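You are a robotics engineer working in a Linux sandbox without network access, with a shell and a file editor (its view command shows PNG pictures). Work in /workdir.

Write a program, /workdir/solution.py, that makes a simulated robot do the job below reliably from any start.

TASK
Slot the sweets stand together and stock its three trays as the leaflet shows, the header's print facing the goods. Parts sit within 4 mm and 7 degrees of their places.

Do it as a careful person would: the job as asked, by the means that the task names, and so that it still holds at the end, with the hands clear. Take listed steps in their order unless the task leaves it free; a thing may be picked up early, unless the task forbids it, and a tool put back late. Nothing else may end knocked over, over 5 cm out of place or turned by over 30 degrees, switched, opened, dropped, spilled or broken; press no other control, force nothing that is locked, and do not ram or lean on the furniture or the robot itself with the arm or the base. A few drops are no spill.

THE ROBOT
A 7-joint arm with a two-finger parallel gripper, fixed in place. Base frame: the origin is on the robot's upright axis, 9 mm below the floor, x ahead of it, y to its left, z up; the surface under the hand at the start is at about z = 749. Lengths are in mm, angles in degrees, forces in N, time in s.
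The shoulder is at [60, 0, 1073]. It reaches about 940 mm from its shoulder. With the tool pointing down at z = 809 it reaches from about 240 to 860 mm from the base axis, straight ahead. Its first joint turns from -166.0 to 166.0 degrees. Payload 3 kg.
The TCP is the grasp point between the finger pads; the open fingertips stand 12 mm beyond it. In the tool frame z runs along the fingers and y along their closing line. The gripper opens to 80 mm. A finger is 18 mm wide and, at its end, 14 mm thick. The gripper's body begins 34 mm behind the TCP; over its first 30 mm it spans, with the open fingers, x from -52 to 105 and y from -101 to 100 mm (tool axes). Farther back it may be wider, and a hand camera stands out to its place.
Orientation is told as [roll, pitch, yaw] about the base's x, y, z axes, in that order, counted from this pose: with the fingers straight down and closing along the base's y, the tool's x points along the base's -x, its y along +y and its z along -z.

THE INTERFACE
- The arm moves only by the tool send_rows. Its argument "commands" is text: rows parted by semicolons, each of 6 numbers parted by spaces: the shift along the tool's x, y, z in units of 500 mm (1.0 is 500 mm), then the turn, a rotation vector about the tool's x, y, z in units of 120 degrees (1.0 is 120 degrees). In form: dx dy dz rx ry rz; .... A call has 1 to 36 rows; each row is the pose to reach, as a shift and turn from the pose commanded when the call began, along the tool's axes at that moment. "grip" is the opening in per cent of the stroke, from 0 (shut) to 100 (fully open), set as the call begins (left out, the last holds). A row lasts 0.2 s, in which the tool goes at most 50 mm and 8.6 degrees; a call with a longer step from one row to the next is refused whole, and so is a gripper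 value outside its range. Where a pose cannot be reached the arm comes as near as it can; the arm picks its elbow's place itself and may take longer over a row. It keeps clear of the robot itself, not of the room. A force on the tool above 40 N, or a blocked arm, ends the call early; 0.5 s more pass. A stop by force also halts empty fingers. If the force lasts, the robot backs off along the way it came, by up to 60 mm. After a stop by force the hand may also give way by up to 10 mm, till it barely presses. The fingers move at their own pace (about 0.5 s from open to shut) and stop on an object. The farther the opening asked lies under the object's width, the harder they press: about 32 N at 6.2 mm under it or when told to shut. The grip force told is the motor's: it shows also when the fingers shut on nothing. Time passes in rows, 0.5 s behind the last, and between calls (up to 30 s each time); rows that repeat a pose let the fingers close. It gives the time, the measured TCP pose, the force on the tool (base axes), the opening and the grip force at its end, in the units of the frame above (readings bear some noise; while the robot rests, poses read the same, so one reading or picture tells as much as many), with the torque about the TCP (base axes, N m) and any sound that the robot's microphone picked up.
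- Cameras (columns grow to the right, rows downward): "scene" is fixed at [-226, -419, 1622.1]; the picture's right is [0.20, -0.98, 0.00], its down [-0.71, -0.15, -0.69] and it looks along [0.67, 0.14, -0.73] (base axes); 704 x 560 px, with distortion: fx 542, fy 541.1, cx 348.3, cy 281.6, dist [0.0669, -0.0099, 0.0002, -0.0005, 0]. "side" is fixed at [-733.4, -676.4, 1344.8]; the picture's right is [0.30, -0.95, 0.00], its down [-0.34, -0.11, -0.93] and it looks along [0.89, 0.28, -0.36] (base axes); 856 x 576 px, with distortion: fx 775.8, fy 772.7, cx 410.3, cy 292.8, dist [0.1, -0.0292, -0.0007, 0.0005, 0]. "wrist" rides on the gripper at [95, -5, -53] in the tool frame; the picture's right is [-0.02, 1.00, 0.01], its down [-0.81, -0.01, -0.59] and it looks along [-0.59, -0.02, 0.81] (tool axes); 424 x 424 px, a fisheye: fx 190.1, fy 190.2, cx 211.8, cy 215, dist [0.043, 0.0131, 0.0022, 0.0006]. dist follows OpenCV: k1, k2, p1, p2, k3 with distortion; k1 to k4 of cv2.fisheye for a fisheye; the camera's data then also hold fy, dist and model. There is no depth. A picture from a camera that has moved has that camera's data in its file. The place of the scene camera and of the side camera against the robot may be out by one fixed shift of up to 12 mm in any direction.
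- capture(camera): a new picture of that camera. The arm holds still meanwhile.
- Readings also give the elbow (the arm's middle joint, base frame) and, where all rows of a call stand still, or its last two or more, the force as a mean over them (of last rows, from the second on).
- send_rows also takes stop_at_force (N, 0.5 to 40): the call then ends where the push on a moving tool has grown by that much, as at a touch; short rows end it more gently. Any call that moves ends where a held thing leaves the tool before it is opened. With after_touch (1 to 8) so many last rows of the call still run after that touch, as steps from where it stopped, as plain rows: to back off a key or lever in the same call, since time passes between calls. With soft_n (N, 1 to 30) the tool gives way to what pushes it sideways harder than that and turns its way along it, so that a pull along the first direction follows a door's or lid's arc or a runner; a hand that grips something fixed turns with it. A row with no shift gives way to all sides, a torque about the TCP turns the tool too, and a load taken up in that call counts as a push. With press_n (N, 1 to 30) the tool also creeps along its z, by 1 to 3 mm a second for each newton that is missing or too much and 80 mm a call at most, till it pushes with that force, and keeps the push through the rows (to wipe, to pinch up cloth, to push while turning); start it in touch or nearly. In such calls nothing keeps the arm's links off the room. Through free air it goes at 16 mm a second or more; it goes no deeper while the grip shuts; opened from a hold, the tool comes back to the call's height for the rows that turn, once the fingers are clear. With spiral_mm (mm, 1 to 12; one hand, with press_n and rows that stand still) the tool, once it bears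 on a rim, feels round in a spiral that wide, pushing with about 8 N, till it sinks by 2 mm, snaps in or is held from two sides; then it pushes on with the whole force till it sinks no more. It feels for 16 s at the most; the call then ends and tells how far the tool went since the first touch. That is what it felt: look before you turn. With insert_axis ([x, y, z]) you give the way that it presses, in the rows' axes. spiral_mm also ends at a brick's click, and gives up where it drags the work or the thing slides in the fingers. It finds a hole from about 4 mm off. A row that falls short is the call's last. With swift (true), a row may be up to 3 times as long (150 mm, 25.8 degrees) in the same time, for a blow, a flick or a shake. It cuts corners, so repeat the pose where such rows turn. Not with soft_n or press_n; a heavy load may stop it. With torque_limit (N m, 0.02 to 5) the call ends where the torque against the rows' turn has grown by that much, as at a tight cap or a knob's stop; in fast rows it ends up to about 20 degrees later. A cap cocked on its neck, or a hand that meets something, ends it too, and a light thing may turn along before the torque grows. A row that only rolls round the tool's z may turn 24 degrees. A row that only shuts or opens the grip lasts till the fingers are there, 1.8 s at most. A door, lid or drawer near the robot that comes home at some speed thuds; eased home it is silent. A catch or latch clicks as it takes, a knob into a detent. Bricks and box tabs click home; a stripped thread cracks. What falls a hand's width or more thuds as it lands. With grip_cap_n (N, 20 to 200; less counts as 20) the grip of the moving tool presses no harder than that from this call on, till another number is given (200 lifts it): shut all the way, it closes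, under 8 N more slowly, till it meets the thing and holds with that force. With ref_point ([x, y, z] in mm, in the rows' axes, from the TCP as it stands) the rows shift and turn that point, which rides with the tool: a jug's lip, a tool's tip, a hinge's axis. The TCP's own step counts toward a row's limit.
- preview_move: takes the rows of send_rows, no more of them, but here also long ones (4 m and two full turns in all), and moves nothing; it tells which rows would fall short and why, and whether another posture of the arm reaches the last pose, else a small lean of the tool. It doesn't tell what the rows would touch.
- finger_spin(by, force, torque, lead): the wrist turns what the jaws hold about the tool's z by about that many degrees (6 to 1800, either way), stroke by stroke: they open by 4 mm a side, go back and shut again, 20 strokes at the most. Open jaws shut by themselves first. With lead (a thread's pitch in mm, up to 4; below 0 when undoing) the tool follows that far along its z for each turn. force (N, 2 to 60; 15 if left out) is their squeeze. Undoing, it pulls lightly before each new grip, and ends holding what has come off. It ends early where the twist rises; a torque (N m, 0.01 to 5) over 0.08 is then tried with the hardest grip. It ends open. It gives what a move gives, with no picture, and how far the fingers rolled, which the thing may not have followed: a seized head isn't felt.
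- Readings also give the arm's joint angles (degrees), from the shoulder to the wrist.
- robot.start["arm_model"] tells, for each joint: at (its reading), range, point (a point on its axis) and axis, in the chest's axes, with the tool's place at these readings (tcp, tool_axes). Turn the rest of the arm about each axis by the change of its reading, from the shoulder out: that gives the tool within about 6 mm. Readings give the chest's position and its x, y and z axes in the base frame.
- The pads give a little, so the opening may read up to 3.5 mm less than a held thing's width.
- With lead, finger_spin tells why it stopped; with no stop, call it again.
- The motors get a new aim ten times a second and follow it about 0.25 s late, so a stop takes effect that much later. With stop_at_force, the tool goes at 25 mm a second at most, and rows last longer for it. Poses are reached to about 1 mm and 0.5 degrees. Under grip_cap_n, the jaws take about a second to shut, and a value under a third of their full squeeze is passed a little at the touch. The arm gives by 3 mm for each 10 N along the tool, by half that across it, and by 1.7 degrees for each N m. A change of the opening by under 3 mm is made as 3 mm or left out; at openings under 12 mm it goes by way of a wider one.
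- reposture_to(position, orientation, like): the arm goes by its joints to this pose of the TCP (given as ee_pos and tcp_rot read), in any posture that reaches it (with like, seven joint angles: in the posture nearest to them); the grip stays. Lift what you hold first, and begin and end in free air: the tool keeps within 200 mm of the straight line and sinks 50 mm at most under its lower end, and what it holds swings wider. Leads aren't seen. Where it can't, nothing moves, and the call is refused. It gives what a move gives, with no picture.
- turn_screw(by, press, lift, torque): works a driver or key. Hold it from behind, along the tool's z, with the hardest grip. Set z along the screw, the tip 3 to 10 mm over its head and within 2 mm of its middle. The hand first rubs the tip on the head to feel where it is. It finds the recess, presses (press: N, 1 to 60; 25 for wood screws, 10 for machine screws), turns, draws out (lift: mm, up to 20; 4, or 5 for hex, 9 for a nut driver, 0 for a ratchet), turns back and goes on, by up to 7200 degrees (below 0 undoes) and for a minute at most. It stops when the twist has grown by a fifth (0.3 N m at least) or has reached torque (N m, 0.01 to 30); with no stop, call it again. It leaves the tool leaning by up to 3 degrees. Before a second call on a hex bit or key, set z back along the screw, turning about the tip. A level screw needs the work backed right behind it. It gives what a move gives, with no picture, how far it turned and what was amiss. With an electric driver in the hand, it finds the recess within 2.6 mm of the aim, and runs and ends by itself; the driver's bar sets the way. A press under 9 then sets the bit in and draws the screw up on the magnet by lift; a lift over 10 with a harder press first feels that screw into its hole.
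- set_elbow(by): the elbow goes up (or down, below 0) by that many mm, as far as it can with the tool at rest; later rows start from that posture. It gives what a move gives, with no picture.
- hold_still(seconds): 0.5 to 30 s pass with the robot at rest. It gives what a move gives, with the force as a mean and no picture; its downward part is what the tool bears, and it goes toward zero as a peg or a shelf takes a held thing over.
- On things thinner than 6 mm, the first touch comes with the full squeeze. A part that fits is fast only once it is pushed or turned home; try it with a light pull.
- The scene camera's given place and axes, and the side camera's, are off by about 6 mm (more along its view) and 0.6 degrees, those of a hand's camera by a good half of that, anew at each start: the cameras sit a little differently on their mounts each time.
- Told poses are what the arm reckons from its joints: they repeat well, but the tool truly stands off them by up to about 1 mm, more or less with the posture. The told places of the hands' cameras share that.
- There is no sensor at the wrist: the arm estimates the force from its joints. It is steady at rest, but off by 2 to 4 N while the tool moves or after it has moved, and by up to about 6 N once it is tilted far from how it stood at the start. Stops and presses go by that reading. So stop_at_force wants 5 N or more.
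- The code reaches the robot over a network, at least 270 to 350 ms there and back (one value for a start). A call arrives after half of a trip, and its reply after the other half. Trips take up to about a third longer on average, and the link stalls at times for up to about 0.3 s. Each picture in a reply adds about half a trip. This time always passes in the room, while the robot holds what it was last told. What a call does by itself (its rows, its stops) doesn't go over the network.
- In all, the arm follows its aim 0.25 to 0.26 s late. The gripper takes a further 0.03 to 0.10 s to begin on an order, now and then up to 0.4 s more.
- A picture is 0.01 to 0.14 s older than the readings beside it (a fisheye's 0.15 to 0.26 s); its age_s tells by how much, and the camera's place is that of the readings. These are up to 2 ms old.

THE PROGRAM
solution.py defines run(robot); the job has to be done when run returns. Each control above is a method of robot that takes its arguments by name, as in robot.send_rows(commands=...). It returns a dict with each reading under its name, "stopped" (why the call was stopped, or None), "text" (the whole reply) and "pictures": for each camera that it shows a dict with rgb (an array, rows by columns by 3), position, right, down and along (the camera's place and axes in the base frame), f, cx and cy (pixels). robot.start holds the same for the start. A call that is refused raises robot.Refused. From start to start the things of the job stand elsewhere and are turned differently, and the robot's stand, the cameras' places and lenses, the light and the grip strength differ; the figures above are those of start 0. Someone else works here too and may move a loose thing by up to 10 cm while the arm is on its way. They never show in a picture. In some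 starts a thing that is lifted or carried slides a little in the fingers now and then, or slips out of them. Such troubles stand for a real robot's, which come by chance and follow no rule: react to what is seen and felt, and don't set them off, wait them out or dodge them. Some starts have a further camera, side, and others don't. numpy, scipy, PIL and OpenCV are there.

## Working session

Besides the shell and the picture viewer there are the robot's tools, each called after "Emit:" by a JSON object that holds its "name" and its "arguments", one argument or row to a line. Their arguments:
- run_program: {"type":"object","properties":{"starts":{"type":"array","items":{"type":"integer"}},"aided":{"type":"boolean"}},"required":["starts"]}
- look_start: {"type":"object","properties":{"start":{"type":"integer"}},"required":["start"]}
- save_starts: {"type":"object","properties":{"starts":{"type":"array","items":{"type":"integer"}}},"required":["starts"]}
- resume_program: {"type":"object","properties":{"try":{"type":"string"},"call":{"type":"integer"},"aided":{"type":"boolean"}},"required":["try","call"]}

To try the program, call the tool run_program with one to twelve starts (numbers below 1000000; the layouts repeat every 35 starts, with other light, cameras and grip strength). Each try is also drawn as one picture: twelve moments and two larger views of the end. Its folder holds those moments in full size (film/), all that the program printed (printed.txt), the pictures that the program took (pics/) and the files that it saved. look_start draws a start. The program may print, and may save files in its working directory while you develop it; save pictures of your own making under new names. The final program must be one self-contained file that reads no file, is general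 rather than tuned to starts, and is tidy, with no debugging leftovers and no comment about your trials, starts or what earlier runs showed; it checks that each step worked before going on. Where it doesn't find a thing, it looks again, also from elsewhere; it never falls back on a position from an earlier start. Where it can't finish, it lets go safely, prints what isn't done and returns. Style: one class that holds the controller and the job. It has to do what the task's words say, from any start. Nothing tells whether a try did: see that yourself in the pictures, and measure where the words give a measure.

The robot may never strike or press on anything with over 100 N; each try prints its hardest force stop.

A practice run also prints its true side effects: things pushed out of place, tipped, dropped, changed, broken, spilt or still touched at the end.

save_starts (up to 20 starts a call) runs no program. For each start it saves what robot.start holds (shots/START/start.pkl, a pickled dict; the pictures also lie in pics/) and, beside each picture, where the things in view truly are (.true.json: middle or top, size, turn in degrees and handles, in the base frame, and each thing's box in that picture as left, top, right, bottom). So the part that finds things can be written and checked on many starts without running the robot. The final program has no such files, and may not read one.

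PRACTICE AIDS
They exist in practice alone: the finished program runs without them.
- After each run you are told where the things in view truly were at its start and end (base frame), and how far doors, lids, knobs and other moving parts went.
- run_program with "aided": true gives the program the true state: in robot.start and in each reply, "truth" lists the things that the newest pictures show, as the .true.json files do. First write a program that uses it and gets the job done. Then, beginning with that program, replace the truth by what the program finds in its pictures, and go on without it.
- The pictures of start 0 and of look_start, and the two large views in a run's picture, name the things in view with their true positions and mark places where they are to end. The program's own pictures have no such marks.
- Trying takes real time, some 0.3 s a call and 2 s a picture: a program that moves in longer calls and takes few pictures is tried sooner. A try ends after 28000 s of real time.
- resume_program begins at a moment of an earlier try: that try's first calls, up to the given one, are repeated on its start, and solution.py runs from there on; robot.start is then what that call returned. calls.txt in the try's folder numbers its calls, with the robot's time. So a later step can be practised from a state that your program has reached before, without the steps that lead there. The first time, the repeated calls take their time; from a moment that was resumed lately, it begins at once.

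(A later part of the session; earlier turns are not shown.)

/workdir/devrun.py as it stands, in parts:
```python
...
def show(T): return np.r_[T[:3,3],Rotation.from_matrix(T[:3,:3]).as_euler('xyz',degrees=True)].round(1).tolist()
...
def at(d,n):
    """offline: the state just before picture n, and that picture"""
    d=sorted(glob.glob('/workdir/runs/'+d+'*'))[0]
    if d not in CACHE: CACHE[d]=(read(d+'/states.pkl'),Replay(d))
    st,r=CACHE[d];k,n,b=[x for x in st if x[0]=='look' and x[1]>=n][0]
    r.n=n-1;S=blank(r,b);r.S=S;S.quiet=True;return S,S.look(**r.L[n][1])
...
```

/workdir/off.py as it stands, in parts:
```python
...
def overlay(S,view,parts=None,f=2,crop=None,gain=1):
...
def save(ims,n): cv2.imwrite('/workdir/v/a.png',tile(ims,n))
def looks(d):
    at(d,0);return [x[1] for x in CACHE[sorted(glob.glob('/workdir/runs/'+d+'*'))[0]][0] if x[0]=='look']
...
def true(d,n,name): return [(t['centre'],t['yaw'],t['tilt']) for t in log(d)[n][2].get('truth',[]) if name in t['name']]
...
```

```bash
cd /workdir && for n in 254 257; do echo "#### $n"; cut -c1-190 runs/063_start$n/out.txt | head -120; done
```

```text
#### 254
   sheet 0.93
   print -0.66 0.0
== surveyed @41 t=120 cpu=57
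   effort 1044
   draw [-12. -36.   0.   0.   0.   0.] 52
   plan side board cost 15.7 open 12/10 rise 0.0 [19.9, 0.0, 91.8, 0.0, -20.0, 0.0] [807.0, 73.0, -235.0, 17.0, -10.0, 60.0]
   width 5.5 6.0 42.2
FOUND True []
   plan mint pack cost 3.7 open 18/10 rise 0.0 [0.0, 0.0, 44.0, 0.0, 0.0, 0.0] [646.0, 39.0, -288.0, -0.0, 0.0, 8.0]
   width 39.0 39.0 21.5
  !70 [2.3, -0.7, 3.0] ['stopped in row 13: F']
ASIDE mint pack True
== side board @72 t=200 cpu=69
   plan side board cost 19.4 open 12/10 rise 0.0 [19.9, 0.0, 83.8, 0.0, -20.0, 0.0] [770.0, 73.0, -243.0, 17.0, -10.0, 60.0]
   width 5.5 6.0 43.1
  !87 [0.5, 0.6, 0.6] ['stopped in row 8: F']
   gate [0 0] [0. 0.] False [-0.4 -0.2  0.3] stop
  !90 [-1.1, -0.7, 2.9] ['stopped in row 9: F']
   gate [0 0] [0. 0.] False [ 1.7  0.1 -2.9] stop
   gate [0 0] [-0.3  0.5] False [ 1.3  0.5 -2.2] 11.4
   gate [0 0] [ 0. -1.] False [ 0.8  0.  -2.5] 10.8
   gate [0 0] [0.4 1. ] False [ 2.2  1.1 -3. ] 9.3
   gate [0 0] [-0.8 -0.2] True [ 0.5  0.2 -4.2] 7.3
   off [ 0.1  0.6 -0.5  0.2 -0.  -0.1] [-0.6, 0.2, 0.7]
   press [ 439.   46. -276.   -0.    0.  -23.] [ 0.5  0.4 -0.1] [1.3, 0.1, 9.4]
   sits side board [0.99 0.86] [-0.1  0.2  0. ] [-0.3 -0. ]
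== side board @116 t=292 cpu=77
   plan side board cost 18.2 open 6/10 rise 0.0 [19.9, 0.0, 87.8, 0.0, -20.0, 0.0] [802.0, 72.0, -239.0, 18.0, -9.0, 61.0]
   width 5.4 6.0 42.7
   gate [0 0] [0. 0.] True [ 0.1  0.  -6.1] 5.1
   off [-0.   0.1  0.6  0.1 -0.1 -0.2] [-1.2, -0.2, 11.9]
   press [ 581.   69. -276.   -0.    0.  -46.] [-0.2  0.6  0.3] [-0.2, -2.8, 10.2]
  !138 [2.4, -0.7, 2.2] ['stops so far: 1, the hardest at 40 N', 'stopped in row 3: the force on the tool passed its limit at 40 N (the readings are from after the stop)']
   sits side board [0.96 0.83] [-0.2  0.5  0. ] [-0.1 -0. ]
   sits side board [1.03 0.87] [-0.2  0.6  0. ] [-0.2 -0. ]
== white tray @144 t=354 cpu=85
   plan white tray cost 9.9 open 18/10 rise 0.0 [0.0, 0.0, 20.9, 0.0, 0.0, 0.0] [743.0, 78.0, -311.0, -0.0, 0.0, -44.0]
   width 47.2 47.6 42.8
   SLID 159 [-0.0, 0.2, -0.8, 0.0, -0.1, -0.1]
   gate [122   0] [0. 0.] True [ 0.5  0.1 -5. ] 0.7
   gate [-122    0] [0. 0.] True [ 0.4 -0.3 -6.5] -0.3
   off [ 0.4  0.5  0.4 -0.  -0.1  0.1] [-0.7, -1.6, 7.3]
   sits white tray [1.08 0.98] [0.4 1.  0. ] [ 0. -0.]
== black tray @171 t=411 cpu=92
GONE [('black tray', [30.0, 630.0])] 177
Setback: things have moved round the black tray
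FOUND True []
== black tray @187 t=445 cpu=94
   plan black tray cost 3.7 open 18/10 rise 0.0 [0.0, 0.0, 15.0, 0.0, 0.0, 90.0] [642.0, 94.0, -317.0, -0.0, 0.0, 22.0]
   width 47.5 47.9 42.6
   SLID 199 [0.0, 0.2, -0.4, 0.0, 0.1, 0.0]
   gate [122   0] [0. 0.] True [ 0.1  0.5 -6.1] -1.3
   gate [-122    0] [0. 0.] False [ 0.6 -0.8 -1.7] 4.4
   gate [-122    0] [0. 0.] False [-0.3 -0.4 -1.6] 2.2
   gate [-122    0] [-0.6  0.3] False [-0.1  0.3 -0.6] 4.8
   SLID 213 [0.0, 0.0, -0.1, 0.0, 1.8, 0.1]
   gate [-122    0] [ 0.1 -0.7] False [ 1.  -0.5 -1.3] 4.3
   gate [-122    0] [0.8 0.7] False [ 0.7  0.3 -1.7] 5.6
   gate [-122    0] [-1.6 -0.2] False [-1.9 -0.2 -0.5] 3.6
   SLID 222 [-0.1, 0.0, 0.1, 0.0, 1.7, 0.1]
   gate [-122    0] [ 1.5 -0.6] False [ 2.  -1.2 -1. ] 6.3
   SLID 225 [-0.0, 0.0, 0.1, 0.0, 0.7, 0.1]
   gate [-122    0] [-0.5  1.2] False [-0.5  0.6 -0.5] 6.0
   gate [-122    0] [-1.  -1.2] False [-1.2 -2.  -1.2] 3.9
   gate [-122    0] [2.1 0.5] False [ 2.4  0.6 -0.9] 5.2
   SLID 234 [0.0, 0.0, 0.1, 0.0, 1.6, 0.1]
Setback: the black tray does not go in
  !239 [0.6, -2.0, 0.1] ['stops so far: 1, the hardest at 40 N', 'stopped in row 14: F']
FOUND True []
   sits white tray [1.08 0.98] [0.4 0.9 0. ] [ 0. -0.]
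== black tray @256 t=578 cpu=114
   plan black tray cost 6.2 open 18/10 rise 0.0 [0.0, 24.9, 15.0, 0.0, 0.0, 90.0] [665.0, 94.0, -317.0, -0.0, 0.0, 21.0]
   width 47.5 47.9 43.2
   gate [122   0] [0. 0.] True [ 0.1 -0.4 -5.7] 0.4
   SLID 274 [-0.1, 0.1, -0.5, 0.0, -0.1, -0.1]
   gate [-122    0] [0. 0.] False [ 0.1 -0.  -1.9] 2.2
   gate [-122    0] [0. 0.] False [-0.2 -0.  -1.7] 3.1
   gate [-122    0] [-0.6  0.3] False [ 0.3 -0.1 -2.1] 2.7
   SLID 283 [-0.1, 0.2, -0.0, 0.0, 2.0, 0.1]
   gate [-122    0] [ 0.1 -0.7] False [ 1.1 -0.7 -0.7] 2.3
   gate [-122    0] [0.8 0.7] False [ 1.5  1.3 -1.1] 3.4
   gate [-122    0] [-1.6 -0.2] False [-0.7  0.5 -0.6] 4.1
   gate [-122    0] [ 1.5 -0.6] False [ 1.8 -0.4 -0.2] 3.0
   gate [-122    0] [-0.5  1.2] False [-0.5  0.6 -0.4] 2.2
   gate [-122    0] [-1.  -1.2] False [-1.5 -1.3 -0.9] 4.6
   gate [-122    0] [2.1 0.5] False [ 2.4  0.7 -0.8] 4.5
   SLID 304 [-0.0, 0.1, 0.1, 0.0, 1.7, 0.1]
Setback: the black tray does not go in
FOUND True []
   sits white tray [1.08 0.98] [0.4 0.7 0. ] [ 0. -0.]
== black tray @326 t=714 cpu=131
   plan black tray cost 6.3 open 18/10 rise 0.0 [0.0, -24.9, 15.0, 0.0, 0.0, 90.0] [619.0, 93.0, -317.0, -0.0, 0.0, 23.0]
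   width 47.5 47.9 43.2
   SLID 338 [-0.1, 0.2, -0.7, -0.0, -0.0, -0.0]
   fit fit_stand [338] base q0.69 [0.5, 0.4, -0.1, 0.0, 0.0, -0.0]
   fit fit_stand [338] base q0.68 [0.1, 0.0, -0.1, 0.0, 0.0, -0.0]
   fit fit_stand [341] base q0.66 [-0.4, 0.3, 0.7, 0.0, 0.0, -0.0]
   fit fit_stand [341] base q0.66 [0.0, 0.0, 0.1, 0.0, 0.0, -0.0]
   gate [122   0] [0. 0.] True [-1.  -0.2 -5.7] -2.1
   gate [-122    0] [0. 0.] False [ 0.3 -0.3 -2.3] 5.6
   gate [-122    0] [0. 0.] False [ 0.6  0.3 -1.9] 3.5
   SLID 349 [0.0, 0.1, -0.1, 0.0, 2.2, 0.1]
   fit fit_stand [349] base q0.67 [0.1, -0.2, -0.2, 0.0, 0.0, -0.0]
   fit fit_stand [349] base q0.67 [-0.0, -0.0, -0.0, 0.0, 0.0, 0.0]
   gate [-122    0] [-0.6  0.3] False [-0.7  0.8 -1.2] 2.1
   fit fit_stand [352] base q0.63 [-0.1, 0.1, -0.3, 0.0, 0.0, -0.0]
   fit fit_stand [352] base q0.63 [-0.0, -0.0, -0.0, 0.0, 0.0, 0.0]
   gate [-122    0] [ 0.1 -0.7] False [-0.6 -0.4 -1. ] 3.0
   fit fit_stand [355] base q0.61 [0.0, 0.1, 0.5, 0.0, 0.0, -0.0]
   fit fit_stand [355] base q0.61 [0.0, -0.0, 0.1, 0.0, 0.0, 0.0]
   gate [-122    0] [0.8 0.7] False [ 0.9  0.5 -2. ] 4.2
   SLID 358 [-0.0, 0.0, -0.2, 0.0, 2.3, 0.1]
   fit fit_stand [358] base q0.57 [-0.2, -0.8, 0.1, 0.0, 0.0, -0.0]
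   fit fit_stand [358] base q0.58 [-0.1, -0.1, 0.0, 0.0, 0.0, 0.1]
   gate [-122    0] [-1.6 -0.2] False [-0.8 -0.6 -1.6] 4.3
   fit fit_stand [361] base q0.51 [0.1, -0.5, -0.2, 0.0, 0.0, -0.0]
   fit fit_stand [361] base q0.53 [-0.1, -0.3, 0.0, 0.0, 0.0, 0.1]
Setback: the stand has moved
  !366 [-0.4, -0.6, 1.0] ['stops so far: 1, the hardest at 40 N', 'stopped in row 14: F']
FOUND True []
#### 257
   sheet 0.94
   print -0.61 0.0
== surveyed @40 t=112 cpu=50
   effort 31
   plan rose pack cost 4.4 open 18/10 rise 0.0 [0.0, 0.0, 55.1, 0.0, 0.0, -90.0] [491.0, 21.0, -271.0, -0.0, 0.0, -51.0]
   width 29.6 29.3 16.6
ASIDE rose pack True
   plan pistachio pack cost 4.0 open 17/10 rise 0.0 [0.0, 0.0, 55.1, 0.0, 0.0, 0.0] [636.0, 34.0, -271.0, -0.0, 0.0, 50.0]
   width 47.3 47.2 16.9
ASIDE pistachio pack True
   plan mint pack cost 4.4 open 18/10 rise 0.0 [0.0, 0.0, 40.9, 0.0, 0.0, 90.0] [636.0, 21.0, -286.0, -0.0, 0.0, 91.0]
   width 20.3 19.9 17.1
  !72 [0.2, 0.2, 0.5] ['stopped in row 4: the held thing left the tool']
Setback: the mint pack slipped out
FOUND True [('mint pack', [654.1, 228.8, 746.7, 0.0, 0.0, 22.8])]
   effort 31
   plan peanut tube cost 3.7 open 18/10 rise 0.0 [0.0, 0.0, 55.8, 0.0, 0.0, 60.0] [643.0, 26.0, -271.0, -0.0, 0.0, 34.0]
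   width 32.2 32.3 16.8
ASIDE peanut tube True
   plan mint pack cost 4.8 open 18/10 rise 0.0 [0.0, 0.0, 40.9, 0.0, 0.0, 90.0] [637.0, 21.0, -286.0, -0.0, 0.0, 92.0]
   width 20.3 19.9 17.4
   SLID 104 [-0.0, 0.0, -1.0, -0.0, -0.6, -0.0]
  !105 [0.2, 1.1, 0.0] ['stopped in row 14: F']
ASIDE mint pack True
== side board @107 t=280 cpu=57
   plan side board cost 13.8 open 6/10 rise 0.0 [18.9, 0.0, 79.3, 0.0, -20.0, 0.0] [714.0, 58.0, -242.0, 16.0, -12.0, 54.0]
   width 5.2 5.7 41.7
   gate [0 0] [0. 0.] True [-1.4 -0.5 -4.6] 6.3
   off [-1.2 -0.6  4.2  0.   0.2 -0.4] [-5.6, -2.3, 19.5]
   SLID 126 [-0.3, 0.0, -0.9, -0.0, 3.9, 0.1]
   ends [ 0.1 12.1]
   press [ 580.   53. -273.   -0.    0.   -1.] [0.6 0.6 0.1] [0.7, -1.9, 7.9]
   sits side board [0.93 0.76] [-0.4 -0.3  0. ] [0.2 0. ]
== side board @140 t=362 cpu=64
   plan side board cost 13.5 open 18/10 rise 0.0 [72.7, 0.0, 162.5, 0.0, 0.0, 0.0] [772.0, 60.0, -159.0, -0.0, -0.0, 52.0]
   width 5.5 5.7 42.3
   gate [0 0] [0. 0.] True [ 0.   0.2 -6. ] 2.5
   off [ 0.4 -0.   0.7  0.  -0.1  0. ] [-0.6, 0.8, 1.9]
   press [ 564.   30. -273.   -0.    0.    7.] [-0.4 -0.2  0.4] [-2.8, -1.7, 9.4]
   sits side board [1.02 0.92] [-0.2  0.1  0. ] [ 0.1 -0. ]
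   sits side board [0.93 0.76] [-0.  -0.2  0. ] [0.2 0. ]
== white tray @170 t=437 cpu=71
   plan white tray cost 4.2 open 18/10 rise 0.0 [0.0, 0.0, 15.0, 0.0, 0.0, 90.0] [425.0, 81.0, -311.0, -0.0, 0.0, 43.0]
   width 44.9 45.3 41.7
   SLID 182 [-0.1, 0.1, 5.1, 0.0, -0.2, 0.0]
   gate [122   0] [0. 0.] True [ 0.2  0.5 -5.2] -1.1
   gate [-122    0] [0. 0.] True [-0.4 -0.2 -5.5] -0.7
   off [-0.7 -0.6 -0.2 -0.   0.1 -0. ] [0.5, -0.5, 6.0]
   sits white tray [1.06 0.97] [-0.  -0.7  0. ] [ 0. -0.]
== black tray @197 t=495 cpu=78
   plan black tray cost 4.5 open 12/10 rise 0.0 [0.0, 0.0, 15.0, 0.0, 0.0, 90.0] [550.0, 74.0, -311.0, -0.0, 0.0, 43.0]
   width 44.9 45.3 41.6
   gate [122   0] [0. 0.] True [ 0.2  0.4 -5.8] 0.3
   gate [-122    0] [0. 0.] True [ 0.1  0.1 -5.9] 1.0
   off [-0.2 -1.1  0.1  0.1 -0.   0.2] [1.0, -0.1, 0.8]
   sits white tray [1.05 0.95] [ 0.2 -1.   0. ] [ 0. -0.]
   sits black tray [1.01 0.91] [-0.1 -1.4 -0. ] [ 0. -0.]
== brown tray @224 t=549 cpu=85
Setback: things have moved round the brown tray
FOUND True []
== brown tray @240 t=584 cpu=89
   plan brown tray cost 6.5 open 18/10 rise 0.0 [0.0, 23.6, 15.0, 0.0, 0.0, 90.0] [657.0, 74.0, -311.0, -0.0, 0.0, 44.0]
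   width 44.9 45.3 41.6
   SLID 252 [-0.0, 0.1, 1.2, 0.0, 4.0, -0.0]
   gate [122   0] [0. 0.] True [-0.8 -0.4 -3.2] 6.2
   SLID 257 [-0.1, 0.0, 0.0, 0.0, -2.1, -0.1]
   gate [122   0] [0. 0.] True [-0.5 -0.1 -4.6] 5.5
   SLID 259 [-0.1, 0.0, 0.1, 0.0, -2.9, 0.0]
   gate [122   0] [-0.4  0.5] True [ 0.2 -0.1 -4.9] 6.0
   SLID 261 [-0.1, 0.0, -0.1, -0.0, -3.3, 0.1]
   gate [122   0] [ 0.1 -1.1] True [ 0.2 -1.2 -5.8] 5.9
   SLID 263 [-0.0, 0.0, 0.3, 0.0, -3.8, 0.0]
   gate [122   0] [0.5 1.1] True [ 0.8  0.6 -5.4] 6.1
   SLID 265 [-0.0, -0.0, 0.2, 0.0, -3.3, 0.0]
   gate [122   0] [-1.  -0.3] True [-1.8  0.1 -4. ] 5.3
   SLID 267 [0.0, 0.0, 0.1, 0.0, -2.2, -0.1]
   gate [122   0] [ 0.9 -1. ] True [ 0.4 -1.  -6.6] 5.1
   SLID 269 [-0.1, 0.0, 0.2, 0.0, -3.3, 0.0]
   gate [122   0] [-0.3  1.9] True [-0.   1.7 -5. ] 5.1
   SLID 271 [-0.1, -0.0, 0.2, 0.0, -1.8, 0.0]
   gate [122   0] [-0.6 -1.9] True [-0.5 -2.  -5.9] 4.7
   SLID 273 [0.4, -0.1, -1.0, -0.0, -4.4, 0.0]
   gate [122   0] [1.3 0.8] True [ 1.8  0.8 -4.5] 5.9
   SLID 275 [-0.1, 0.0, 0.2, 0.0, -3.6, 0.0]
Setback: the brown tray does not go in
FOUND True []
   sits white tray [1.05 0.94] [ 0.2 -0.2  0. ] [ 0. -0.]
   sits black tray [1.01 0.91] [ 0.   0.2 -0. ] [0. 0.]
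== brown tray @298 t=718 cpu=113
   plan brown tray cost 6.6 open 18/10 rise 0.0 [0.0, 23.6, 15.0, 0.0, 0.0, 90.0] [655.0, 74.0, -311.0, -0.0, 0.0, 44.0]
   width 44.9 45.3 42.1
   gate [122   0] [0. 0.] False [-0.1 -0.1 -0.8] 4.5
   gate [122   0] [0. 0.] False [-0.2  0.1 -2.2] 4.4
   gate [122   0] [-0.4  0.5] False [-1.   0.9 -1.9] 4.5
   SLID 323 [0.0, 0.1, -0.4, -0.0, -2.2, 0.1]
   gate [122   0] [ 0.1 -1.1] False [-1.  -0.8 -2.5] 4.5
   SLID 326 [0.0, 0.0, -0.0, -0.0, -1.8, 0.1]
   gate [122   0] [0.5 1.1] False [-0.3  1.4 -2.4] 4.8
   SLID 329 [0.0, -0.0, 0.1, -0.0, -1.7, 0.0]
   gate [122   0] [-1.  -0.3] False [-1.4 -0.5 -2. ] 4.2
   gate [122   0] [ 0.9 -1. ] False [-0.4 -0.6 -1.9] 4.6
   SLID 335 [-0.0, -0.0, 0.0, -0.0, -2.2, 0.0]
   gate [122   0] [-0.3  1.9] False [-0.3  2.7 -1. ] 5.9
   gate [122   0] [-0.6 -1.9] False [-1.1 -1.2 -1.3] 5.1
   gate [122   0] [1.3 0.8] False [ 0.7  1.6 -1.2] 5.3
Setback: the brown tray does not go in
  !350 [0.7, 0.6, 2.5] ['stopped in row 13: F']
FOUND True []
   sits white tray [1.04 0.93] [0.4 0.6 0. ] [ 0. -0.]
   sits black tray [0.99 0.9 ] [ 0.1  0.6 -0. ] [ 0. -0.]
== brown tray @368 t=872 cpu=136
   plan brown tray cost 7.0 open 18/10 rise 0.0 [0.0, 0.0, 15.0, 0.0, 0.0, 90.0] [639.0, 72.0, -311.0, -0.0, 0.0, 45.0]
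   width 44.9 45.3 42.0
   gate [122   0] [0. 0.] False [ 0.6 -0.3 -2.7] 5.8
   SLID 386 [0.0, 0.0, -0.3, 0.0, -1.5, -0.3]
   gate [122   0] [0. 0.] False [ 0.1 -0.6 -1.6] 4.6
   gate [122   0] [-0.4  0.5] False [-0.7  0.4 -2. ] 4.2
   gate [122   0] [ 0.1 -1.1] False [-0.6 -1.7 -1.8] 5.0
   SLID 395 [0.0, 0.1, 0.1, 0.0, -1.5, 0.1]
   gate [122   0] [0.5 1.1] False [ 0.6  0.6 -1.4] 4.8
```

```bash
cd /workdir && cat src/c_see.py
```

```text
class Setback(Exception):
    """A step that did not work out."""


class SweetsStand:
    """The controller and the job."""

    def __init__(self, robot):
        self.robot = robot
        self.reading = robot.start
        self.tool = told_pose(robot.start)
        self.mount = inv(self.tool) @ camera_pose(robot.start["pictures"]["wrist"])
        self.shoulder = np.add(robot.start["chest position"], robot.start["arm_model"]["point"][1])
        self.table = 742.0
        self.scale = 0.96
        self.mount_error = {name: np.eye(4) for name in robot.start["pictures"]}
        scene = robot.start["pictures"]["scene"]
        eye, along = np.array(scene["position"]), np.array(scene["along"])
        self.middle = eye + along * (self.table - eye[2]) / along[2]
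        self.parts = []
        self.base = self.rack = self.leaflet = self.stock = self.area = self.rack_place = None
        self.steps, self.moved_aside, self.thwarted = [], [], []
        self.passed_over = 0
        self.ceiling = GOODS_HEIGHT
        self.held = self.grip = self.task = None

    # ---------------------------------------------------------------------------------- seeing

    def note_tool(self, pose):
        if self.held:
            self.held.pose = pose @ inv(self.tool) @ self.held.pose
        self.tool = pose

    def sized(self, pose):
        """The map from the drawing's sizes in a part's frame to the base frame."""
        return pose @ np.diag([self.scale] * 3 + [1])

    def centre(self, part):
        return carried(self.sized(part.pose), part.shape.size * Z / 2)

    def offset(self, x=0.0, y=0.0, z=0.0):
        """A shift by lengths of the drawing."""
        return shift(*self.scale * np.array([x, y, z]))

    def scaled(self, pose):
        """A pose whose shift is given in lengths of the drawing."""
        return shift(*(self.scale - 1) * pose[:3, 3]) @ pose

    def look(self, camera="wrist"):
        """A new picture, with its camera's pose and the pixels that show the room."""
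        lens = self.robot.capture(camera=camera)["pictures"][camera]
        rgb = np.asarray(lens["rgb"], np.float32)
        told = camera_pose(lens)
        if camera == "wrist":
            self.note_tool(told @ inv(self.mount))
        rows, columns = np.indices(rgb.shape[:2])
        ring = np.hypot(columns - lens["cx"], rows - lens["cy"]).astype(int)
        light = np.bincount(ring.ravel(), rgb.mean(2).ravel()) / np.bincount(ring.ravel()).clip(1)
        clear = np.pad((ring < np.flatnonzero(light > 15).max() - 4)[3:-3, 3:-3], 3)
        return Record(camera=camera, lens=lens, told=told, rgb=cv2.GaussianBlur(rgb, (0, 0), 0.6),
                      clear=clear.astype(np.uint8), tool=self.tool, opening=self.reading["width"])

    def eye(self, view):
        return view.told @ self.mount_error[view.camera]

    def pixels(self, view, points):
        return project(view.lens, carried(inv(self.eye(view)), points))

    def in_sight(self, view, points, parts):
        """Which of the points the picture shows, past the hand and the given parts."""
        eye = self.eye(view)[:3, 3]
        pixels = self.pixels(view, points).round().astype(int)
        columns, rows = pixels.clip(0, np.array(view.clear.shape[::-1]) - 1).T
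        seen = view.clear[rows, columns] > 0
        bodies = [(view.tool, hand_boxes(view.opening)[:10] + [[-2], [2]])]
        for pose, boxes in bodies + [(self.sized(part.pose), part.shape.boxes) for part in parts]:
            back = inv(pose)
            local, origin = carried(back, points[seen]), carried(back, eye)
            hidden = blocked([(boxes[:, 0].min(0), boxes[:, 1].max(0))], local, origin)
            hidden[hidden] = blocked(boxes, local[hidden], origin)
            seen[seen] = ~hidden
        return seen

    def edges(self, view, part, others):
        """The points on a part's edges that a picture shows, and the edges' directions."""
        points, ways, size = part.shape.points, part.shape.ways, part.shape.size
        pose = self.sized(part.pose)
        if part.shape.round:
            eye = carried(inv(pose), self.eye(view)[:3, 3])
            spread = np.degrees(np.arccos(min(1, size[0] / 2 / norm(eye[:2]))))
            line = np.linspace([size[0] / 2, 0, 2], [size[0] / 2, 0, size[2] - 2], 36)
            sides = [carried(turn(Z * (heading(eye) + a)), line) for a in (spread, -spread)]
            points, ways = np.vstack([points] + sides), np.vstack([ways, np.tile(Z, (72, 1))])
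        points = carried(pose, points)
        seen = self.in_sight(view, points, others)
        return points[seen], ways[seen] @ part.pose[:3, :3].T

    def match(self, view, points, ways, reach):
        """For points on edges: how far off the picture's nearest edge is, in pixels, how much
        that counts, and how the pixel moves across the edge when the point moves."""
        pixels = self.pixels(view, points)
        slopes = np.stack([self.pixels(view, points + 0.01 * e) - pixels for e in np.eye(3)], -1) * 100
        along = np.einsum("nij,nj->ni", slopes, ways)
        length = norm(along, axis=1) + 1e-9
        along /= length[:, None]
        across = along[:, ::-1] * [1, -1]
        steps = np.arange(-reach - 1, reach + 1.1, 0.5)
        line = pixels[:, None] + steps[:, None] * across[:, None]
        profile = sum(sample(view.rgb, line + k * along[:, None], cv2.INTER_CUBIC) for k in (-1, 0, 1)) / 3
        contrast = norm(profile[:, 2:] - profile[:, :-2], axis=2)
        contrast *= np.sqrt(100 / (profile.mean((1, 2)) + 15))[:, None]
        before, at, after, steps = contrast[:, :-2], contrast[:, 1:-1], contrast[:, 2:], steps[2:-2]
        merit = (at >= before) * (at > after) * np.sqrt((at - 2).clip(0)) * np.exp(-(steps / reach) ** 2)
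        best = np.arange(len(points)), merit.argmax(1)
        before, at, after = before[best], at[best], after[best]
        miss = steps[best[1]] + (0.25 * (after - before) / (2 * at - before - after).clip(1e-6)).clip(-1, 1)
        share = length.clip(0, 1)
        a, b = cKDTree(pixels).query_pairs(3, output_type="ndarray").T
        gap = abs(((pixels[a] - pixels[b]) * across[a]).sum(1))
        crowded = (gap > 0.4) & (gap < 2.5) & (abs((across[a] * across[b]).sum(1)) > 0.7)
        share[np.r_[a[crowded], b[crowded]]] *= 0.15
        return Record(miss=miss, share=share, sure=((at - 3) / 5).clip(0, 1) * (merit[best] > 0),
                      slope=np.einsum("ni,nij->nj", across, slopes))

    def fit(self, groups, views, spread, reaches=(8, 5, 3, 2, 2), pivot=None, rig=(0,) * 8):
        """Moves each rigid group of parts till its edges lie on those of the pictures.

        spread tells how far a group may be off along and about the axes of the pivot, which is its
        first part unless given. rig tells the same of the camera's mount, then of the kit's size
        and of the table's height. Gives for each group the share of its edges that was found."""
        moved = [part for group in groups for part in group]
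        scene = moved + [part for part in self.parts if part not in moved]
        spreads = np.r_[rig, np.tile(spread, len(groups))]
        gone = np.zeros(len(spreads))
        for reach in reaches:
            pivots = [levelled(group[0].pose) if pivot is None else pivot for group in groups]
            rows, matches, owners = [], [], []
            for view, (number, group) in itertools.product(views, enumerate(groups)):
                points, ways = map(np.vstack, zip(*[self.edges(view, p, scene) for p in group]))
                if len(points) < 6:
                    continue
                found = self.match(view, points, ways, reach)
                row = np.zeros((len(points), len(spreads)))
                for first, sign, frame in ((0, -1, self.eye(view)), (8 + 6 * number, 1, pivots[number])):
                    lever = np.radians(np.cross(points - frame[:3, 3], found.slope))
                    row[:, first:first + 6] = sign * np.hstack([found.slope @ frame[:3, :3], lever @ frame[:3, :3]])
                row[:, 6] = (found.slope * (points - pivots[number][:3, 3])).sum(1)
                row[:, 7] = found.slope[:, 2]
                rows.append(row * spreads)
                matches.append([found.miss, found.share, found.sure])
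                owners.append(np.full(len(points), number))
            if not rows:
                return np.zeros(len(groups))
            rows, (miss, share, sure) = np.vstack(rows), np.hstack(matches)
            left = miss
            for width in (0.6, 0.4, 0.25, 0.2):
                weighted = rows.T * share * sure / (1 + (left / (width * reach)) ** 2)
                step = np.linalg.solve(weighted @ rows + np.eye(len(gone)), weighted @ miss - gone)
                left = miss - rows @ step
            gone += step
            step *= spreads
            self.mount_error[views[0].camera] = self.mount_error[views[0].camera] @ motion(step[:6])
            self.scale *= 1 + step[6]
            self.table += step[7]
            for group, frame, six in zip(groups, pivots, step[8:].reshape(-1, 6)):
                change = shift(z=step[7]) @ about(frame, motion(six))
                for part in group:
                    part.pose = change @ shift(*step[6] * (part.pose - frame)[:3, 3]) @ part.pose
        owners = np.concatenate(owners)
        hits = np.bincount(owners, share * sure * (abs(left) < 1), len(groups))
        return hits / (np.bincount(owners, share, len(groups)) + 3)

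    def refit(self, group, views, spread):
        """Fits a group anew. Long edges fit anywhere along their length, so shifts that way are tried too."""
        poses, size = [part.pose for part in group], group[0].shape.size[:2]
        best = None
        for slip in (0, 5, -5, 10, -10, 15, -15) if size.max() > 100 else (0,):
            set_poses(group, [shift(*slip * poses[0][:3, size.argmax()]) @ pose for pose in poses])
            quality = self.fit([group], views, spread, NEAR)[0] - 0.05 * bool(slip)
            if best is None or quality > best[0]:
                best = quality, [part.pose for part in group]
            if best[0] > 0.92:
                break
        set_poses(group, best[1])
        return best[0]

    def plan_view(self, views, grid, height):
        """The pictures laid on a level plane: their tints, their weights and the edges' directions."""
        points = grid + Z * (self.table + height * self.scale)
        coarse = points[::3, ::3]
        screens = [part for part in self.parts if part.shape in (LEAFLET, HEADER)]
        tints, weights, edges = [], [], 0
        for view in views:
            rgb = sample(view.rgb, self.pixels(view, points))
            seen = self.in_sight(view, coarse.reshape(-1, 3), screens).reshape(coarse.shape[:2])
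            rays = self.eye(view)[:3, 3] - coarse
            weight = cv2.erode(seen.astype(np.uint8), None) * (
                view.lens["f"] ** 2 * rays[..., 2] / norm(rays, axis=2) ** 3).clip(0, 1) ** 1.5
            weight = cv2.resize(weight.astype(np.float32), rgb.shape[1::-1])
            slope = cv2.Sobel(rgb, -1, 1, 0) + 1j * cv2.Sobel(rgb, -1, 0, 1)
            edges = edges + weight * (slope ** 2).sum(2) / ((abs(slope) ** 2).sum(2) + 35 * (rgb.mean(2) + 15))
            tints.append(tint(rgb))
            weights.append(weight)
        total = sum(weights) + 1e-4
        return Record(tints=np.array(tints), weights=np.array(weights) / total, edges=edges / total)

    def search(self, views, centre, radius, wanted, cell=3.0, count=4):
        """The likeliest poses on the table for each wanted thing, the best first, with a score.

        A wanted thing has edge points with their directions, level patches of known colour and the
        headings to be tried."""
        line = np.arange(-radius, radius, cell)
        grid = np.stack(np.meshgrid(centre[0] + line, centre[1] + line, [0]), -1)[:, :, 0]
        plans = {}

        def plan(height):
            if height not in plans:
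                plans[height] = self.plan_view(views, grid, height)
            return plans[height]

        def gather(image, points, weights, yaw):
            cells = carried(turn(Z * yaw), points)[:, :2] * self.scale / cell
            half = int(abs(cells).max()) + 2
            kernel = np.zeros((2 * half + 1,) * 2, np.float32)
            for corner in itertools.product((0, 1), repeat=2):
                near = np.floor(cells).astype(int) + corner
                np.add.at(kernel, tuple(near.T[::-1] + half), weights * (1 - abs(cells - near)).prod(1))
            return cv2.filter2D(image, -1, kernel, borderType=cv2.BORDER_CONSTANT)

        results = []
        for thing in wanted:
            heights = thing.points[:, 2].round()
            alike = [(plan(h).weights * likeness(plan(h).tints, colour)).sum(0)
                     for points, colour in thing.patches for h in [points[0, 2].round()]]
            best, best_yaw = np.zeros((2,) + grid.shape[:2], np.float32)
            for yaw in thing.yaws:
                ways = ((thing.ways @ [1, 1j, 0]) * np.exp(1j * np.radians(yaw + 90))) ** 2 / len(heights)
                score = sum(gather(half(plan(h).edges).astype(np.float32), thing.points[heights == h],
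                                   half(ways[heights == h]), yaw)
                            for h in np.unique(heights) for half in (np.real, np.imag))
                for image, (points, _) in zip(alike, thing.patches):
                    score *= gather(image, points, 1 / len(points), yaw)
                best_yaw[score > best] = yaw
                best = np.maximum(best, score)
            for part in self.parts:
                best[norm(grid[..., :2] - part.pose[:2, 3], axis=2) < 20 * (part.name in GOODS)] = 0
            found = []
            for _ in range(count):
                row, column = np.unravel_index(best.argmax(), best.shape)
                pose = shift(*grid[row, column] + Z * self.table) @ turn(Z * best_yaw[row, column])
                found.append((float(best[row, column]), pose))
                cv2.circle(best, (int(column), int(row)), int(22 / cell), 0, -1)
            results.append(found)
        return results

    def unknown_edges(self, views, place, radius=260, cell=1.7):
        """Points round a place at which most of the pictures show the same edge, though no known
        thing is there. A pixel counts only for the best point along its ray."""
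        line = np.arange(-radius, radius, cell)
        grid = np.stack(np.meshgrid(place[0] + line, place[1] + line, [self.table]), -1)[:, :, 0]
        found = []
        for height in range(0, 250, 2):
            total = 0
            for view in views:
                rgb = sample(view.rgb, self.pixels(view, grid + height * Z))
                slope = np.dstack([cv2.Sobel(rgb, -1, 1, 0), cv2.Sobel(rgb, -1, 0, 1)])
                total += slope / np.sqrt(cv2.dilate((slope ** 2).sum(2), None) + 25 * (rgb.mean(2) + 15))[..., None]
            votes = norm(total, axis=2) / len(views)
            found.append(np.dstack([grid + height * Z, votes])[votes > 0.55])
        points, votes = np.vstack(found)[:, :3], np.vstack(found)[:, 3]
        wins = 0
        for view in views:
            columns, rows = self.pixels(view, points).round().astype(int).clip(0, len(view.rgb) - 1).T
            best = np.zeros(view.clear.shape)
            np.maximum.at(best, (rows, columns), votes)
            wins += (votes > cv2.dilate(best, None)[rows, columns] - 0.03) & self.in_sight(view, points, [])
        points = points[(wins > len(views) / 2) & (points[:, 2] > self.table + 3)]
        for part in self.parts:
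            points = points[depth_in(part.shape.boxes, carried(inv(self.sized(part.pose)), points)) < -5]
        return points[::len(points) // 20000 + 1]

    def lay_on(self, model, cloud):
        """Poses that lay the upper edges of a model on a cloud of points: for each side up, the
        best few of many random ones, each improved by random steps."""
        random, cell, middle = np.random.default_rng(0), 3, model.size * Z / 2
        corner = cloud.min(0) - 30
        cells = ((cloud - corner) / cell).astype(int)
        empty = np.ones(cells.max(0) + 10, bool)
        empty[tuple(cells.T)] = False
        distance = distance_transform_edt(empty, cell)
        body = shape([block(0, 0, *model.size[:2], 0, model.size[2])]) if model.round else model

        def turns(guesses):
            return Rotation.from_euler("xyz", guesses[:, 3:], degrees=True).as_matrix()

        def nearness(guesses, points, reach):
            places = points @ turns(guesses).transpose(0, 2, 1) + guesses[:, None, :3]
            gaps = distance[tuple(((places - corner) / cell).astype(int).clip(0, cells.max(0) + 9).T)]
            return (1 / (1 + (gaps / reach) ** 2)).mean(0)

        for side in map(turn, [0 * X, 90 * X, 180 * X, -90 * X, 90 * Y, -90 * Y]):
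            upper = body.points[depth_in(body.boxes, body.points + side[2, :3]) < -0.5]
            upper = upper[~blocked(body.boxes, upper, 1e4 * side[2, :3])]
            points = carried(side, random.choice(upper, 80) - middle) * self.scale
            guesses = random.normal(size=(20000, 6)) * [0, 0, 0, 15, 15, 360]
            guesses[:, :3] = random.choice(cloud, 20000) - np.einsum("nij,nj->ni", turns(guesses), random.choice(points, 20000))
            for count, reach in [(600, 10), (200, 5), (40, 3)]:
                guesses = guesses[np.argsort(-nearness(guesses, points, reach))[:count]]
                for _ in range(50):
                    moved = guesses + random.normal(size=guesses.shape) * random.uniform(0, reach, (count, 1))
                    better = nearness(moved, points, reach) > nearness(guesses, points, reach)
                    guesses[better] = moved[better]
            for _ in range(3):
                if len(guesses):
                    best = guesses[[nearness(guesses, points, 3).argmax()]]
                    guesses = guesses[norm((guesses - best)[:, :3], axis=1) > 15]
                    pose = shift(*best[0, :3])
                    pose[:3, :3] = turns(best)[0]
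                    yield pose @ side @ self.offset(*-middle)

    def lay_on_colour(self, name, views, place, radius=260, cell=5):
        """The best fitting poses of a tube that has its plain upper end at that point round a place
        at which the pictures show most of its colour, apart from the goods that are known."""
        line = np.arange(-radius, radius, cell)
        grid = place + np.stack(np.meshgrid(line, line, np.arange(15, 200, cell)), -1).reshape(len(line), -1, 3)
        total = 0
        for view in views:
            alike = likeness(tint(view.rgb), COLOURS[name])
            for part in self.parts:
                if part.name in GOODS:
                    pixels = self.pixels(view, carried(self.sized(part.pose), part.shape.points))
                    cv2.fillConvexPoly(alike, cv2.convexHull(pixels.astype(np.int32)), 0)
            total += sample(cv2.GaussianBlur(alike, (0, 0), 4), self.pixels(view, grid))
        spot = shift(*grid.reshape(-1, 3)[total.argmax()])
        tubes = [new_part(name, spot @ turn(tilt(up)) @ self.offset(z=-0.75 * TUBE.size[2])) for up in directions(0.5)]
        tubes.sort(key=lambda tube: -self.fit([[tube]], views, (8, 8, 8, 25, 25, 25), (8, 6, 5, 4, 3), spot)[0])
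        return [tube.pose for tube in tubes[:10]]

    @staticmethod
    def outline(model, colour, level=0):
        """What to search for to find a thing by its top, when it stands so high over the table."""
        top = (model.points[:, 2] > model.size[2] - 0.1) & (abs(model.ways[:, 2]) < 0.1)
        step = 180 if model.round else np.clip(600 / model.size[:2].max(), 2.5, 12)
        return Record(points=model.points[top] + level * Z, ways=model.ways[top],
                      patches=[(top_face(model) + level * Z, colour)], yaws=np.arange(0, 180, step))
```

```bash
cd /workdir && cat > t43.py <<'E'
from off import *
ims=[]
for d,name,ns in (('063_start254','black tray',(177,190,199)),('063_start257','brown tray',(226,243,252))):
    print(looks(d)[20:80])
    for n in ns:
        S,v=at(d,n);p=[p for p in S.parts if p.name==name][0]
        print(v.n,show(p.pose),true(d,v.n,name))
        ims.append(overlay(S,v,f=2,crop=(60,40,380,360)))
save(ims,3)
E
python3 t43.py
```

```text
[83, 86, 89, 92, 95, 98, 101, 113, 116, 120, 126, 129, 141, 144, 148, 150, 156, 159, 161, 168, 171, 175, 177, 181, 184, 187, 191, 193, 199, 202, 204, 207, 210, 213, 216, 219, 222, 225, 228, 231, 234, 238, 244, 247, 250, 253, 256, 261, 263, 269, 272, 274, 277, 280, 283, 286, 289, 292, 295, 298]
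177 [30.3, 629.6, 741.4, 0.0, 0.0, 26.1] []
191 [19.3, 639.9, 741.4, 0.0, 0.0, 26.0] []
199 [355.7, 447.9, 839.0, -1.7, -0.1, 22.9] []
[82, 86, 91, 98, 104, 113, 119, 122, 126, 137, 140, 144, 150, 153, 167, 170, 174, 176, 182, 185, 187, 194, 197, 201, 203, 209, 212, 214, 221, 224, 228, 230, 234, 237, 240, 244, 246, 252, 255, 257, 259, 261, 263, 265, 267, 269, 271, 273, 275, 279, 285, 288, 291, 295, 298, 302, 304, 311, 314, 317]
228 [256.1, 603.4, 746.7, 0.0, 0.0, 27.9] []
244 [253.6, 609.4, 746.7, 0.0, 0.0, 28.0] []
252 [407.0, 319.4, 869.0, -1.6, -0.4, 36.3] []
```

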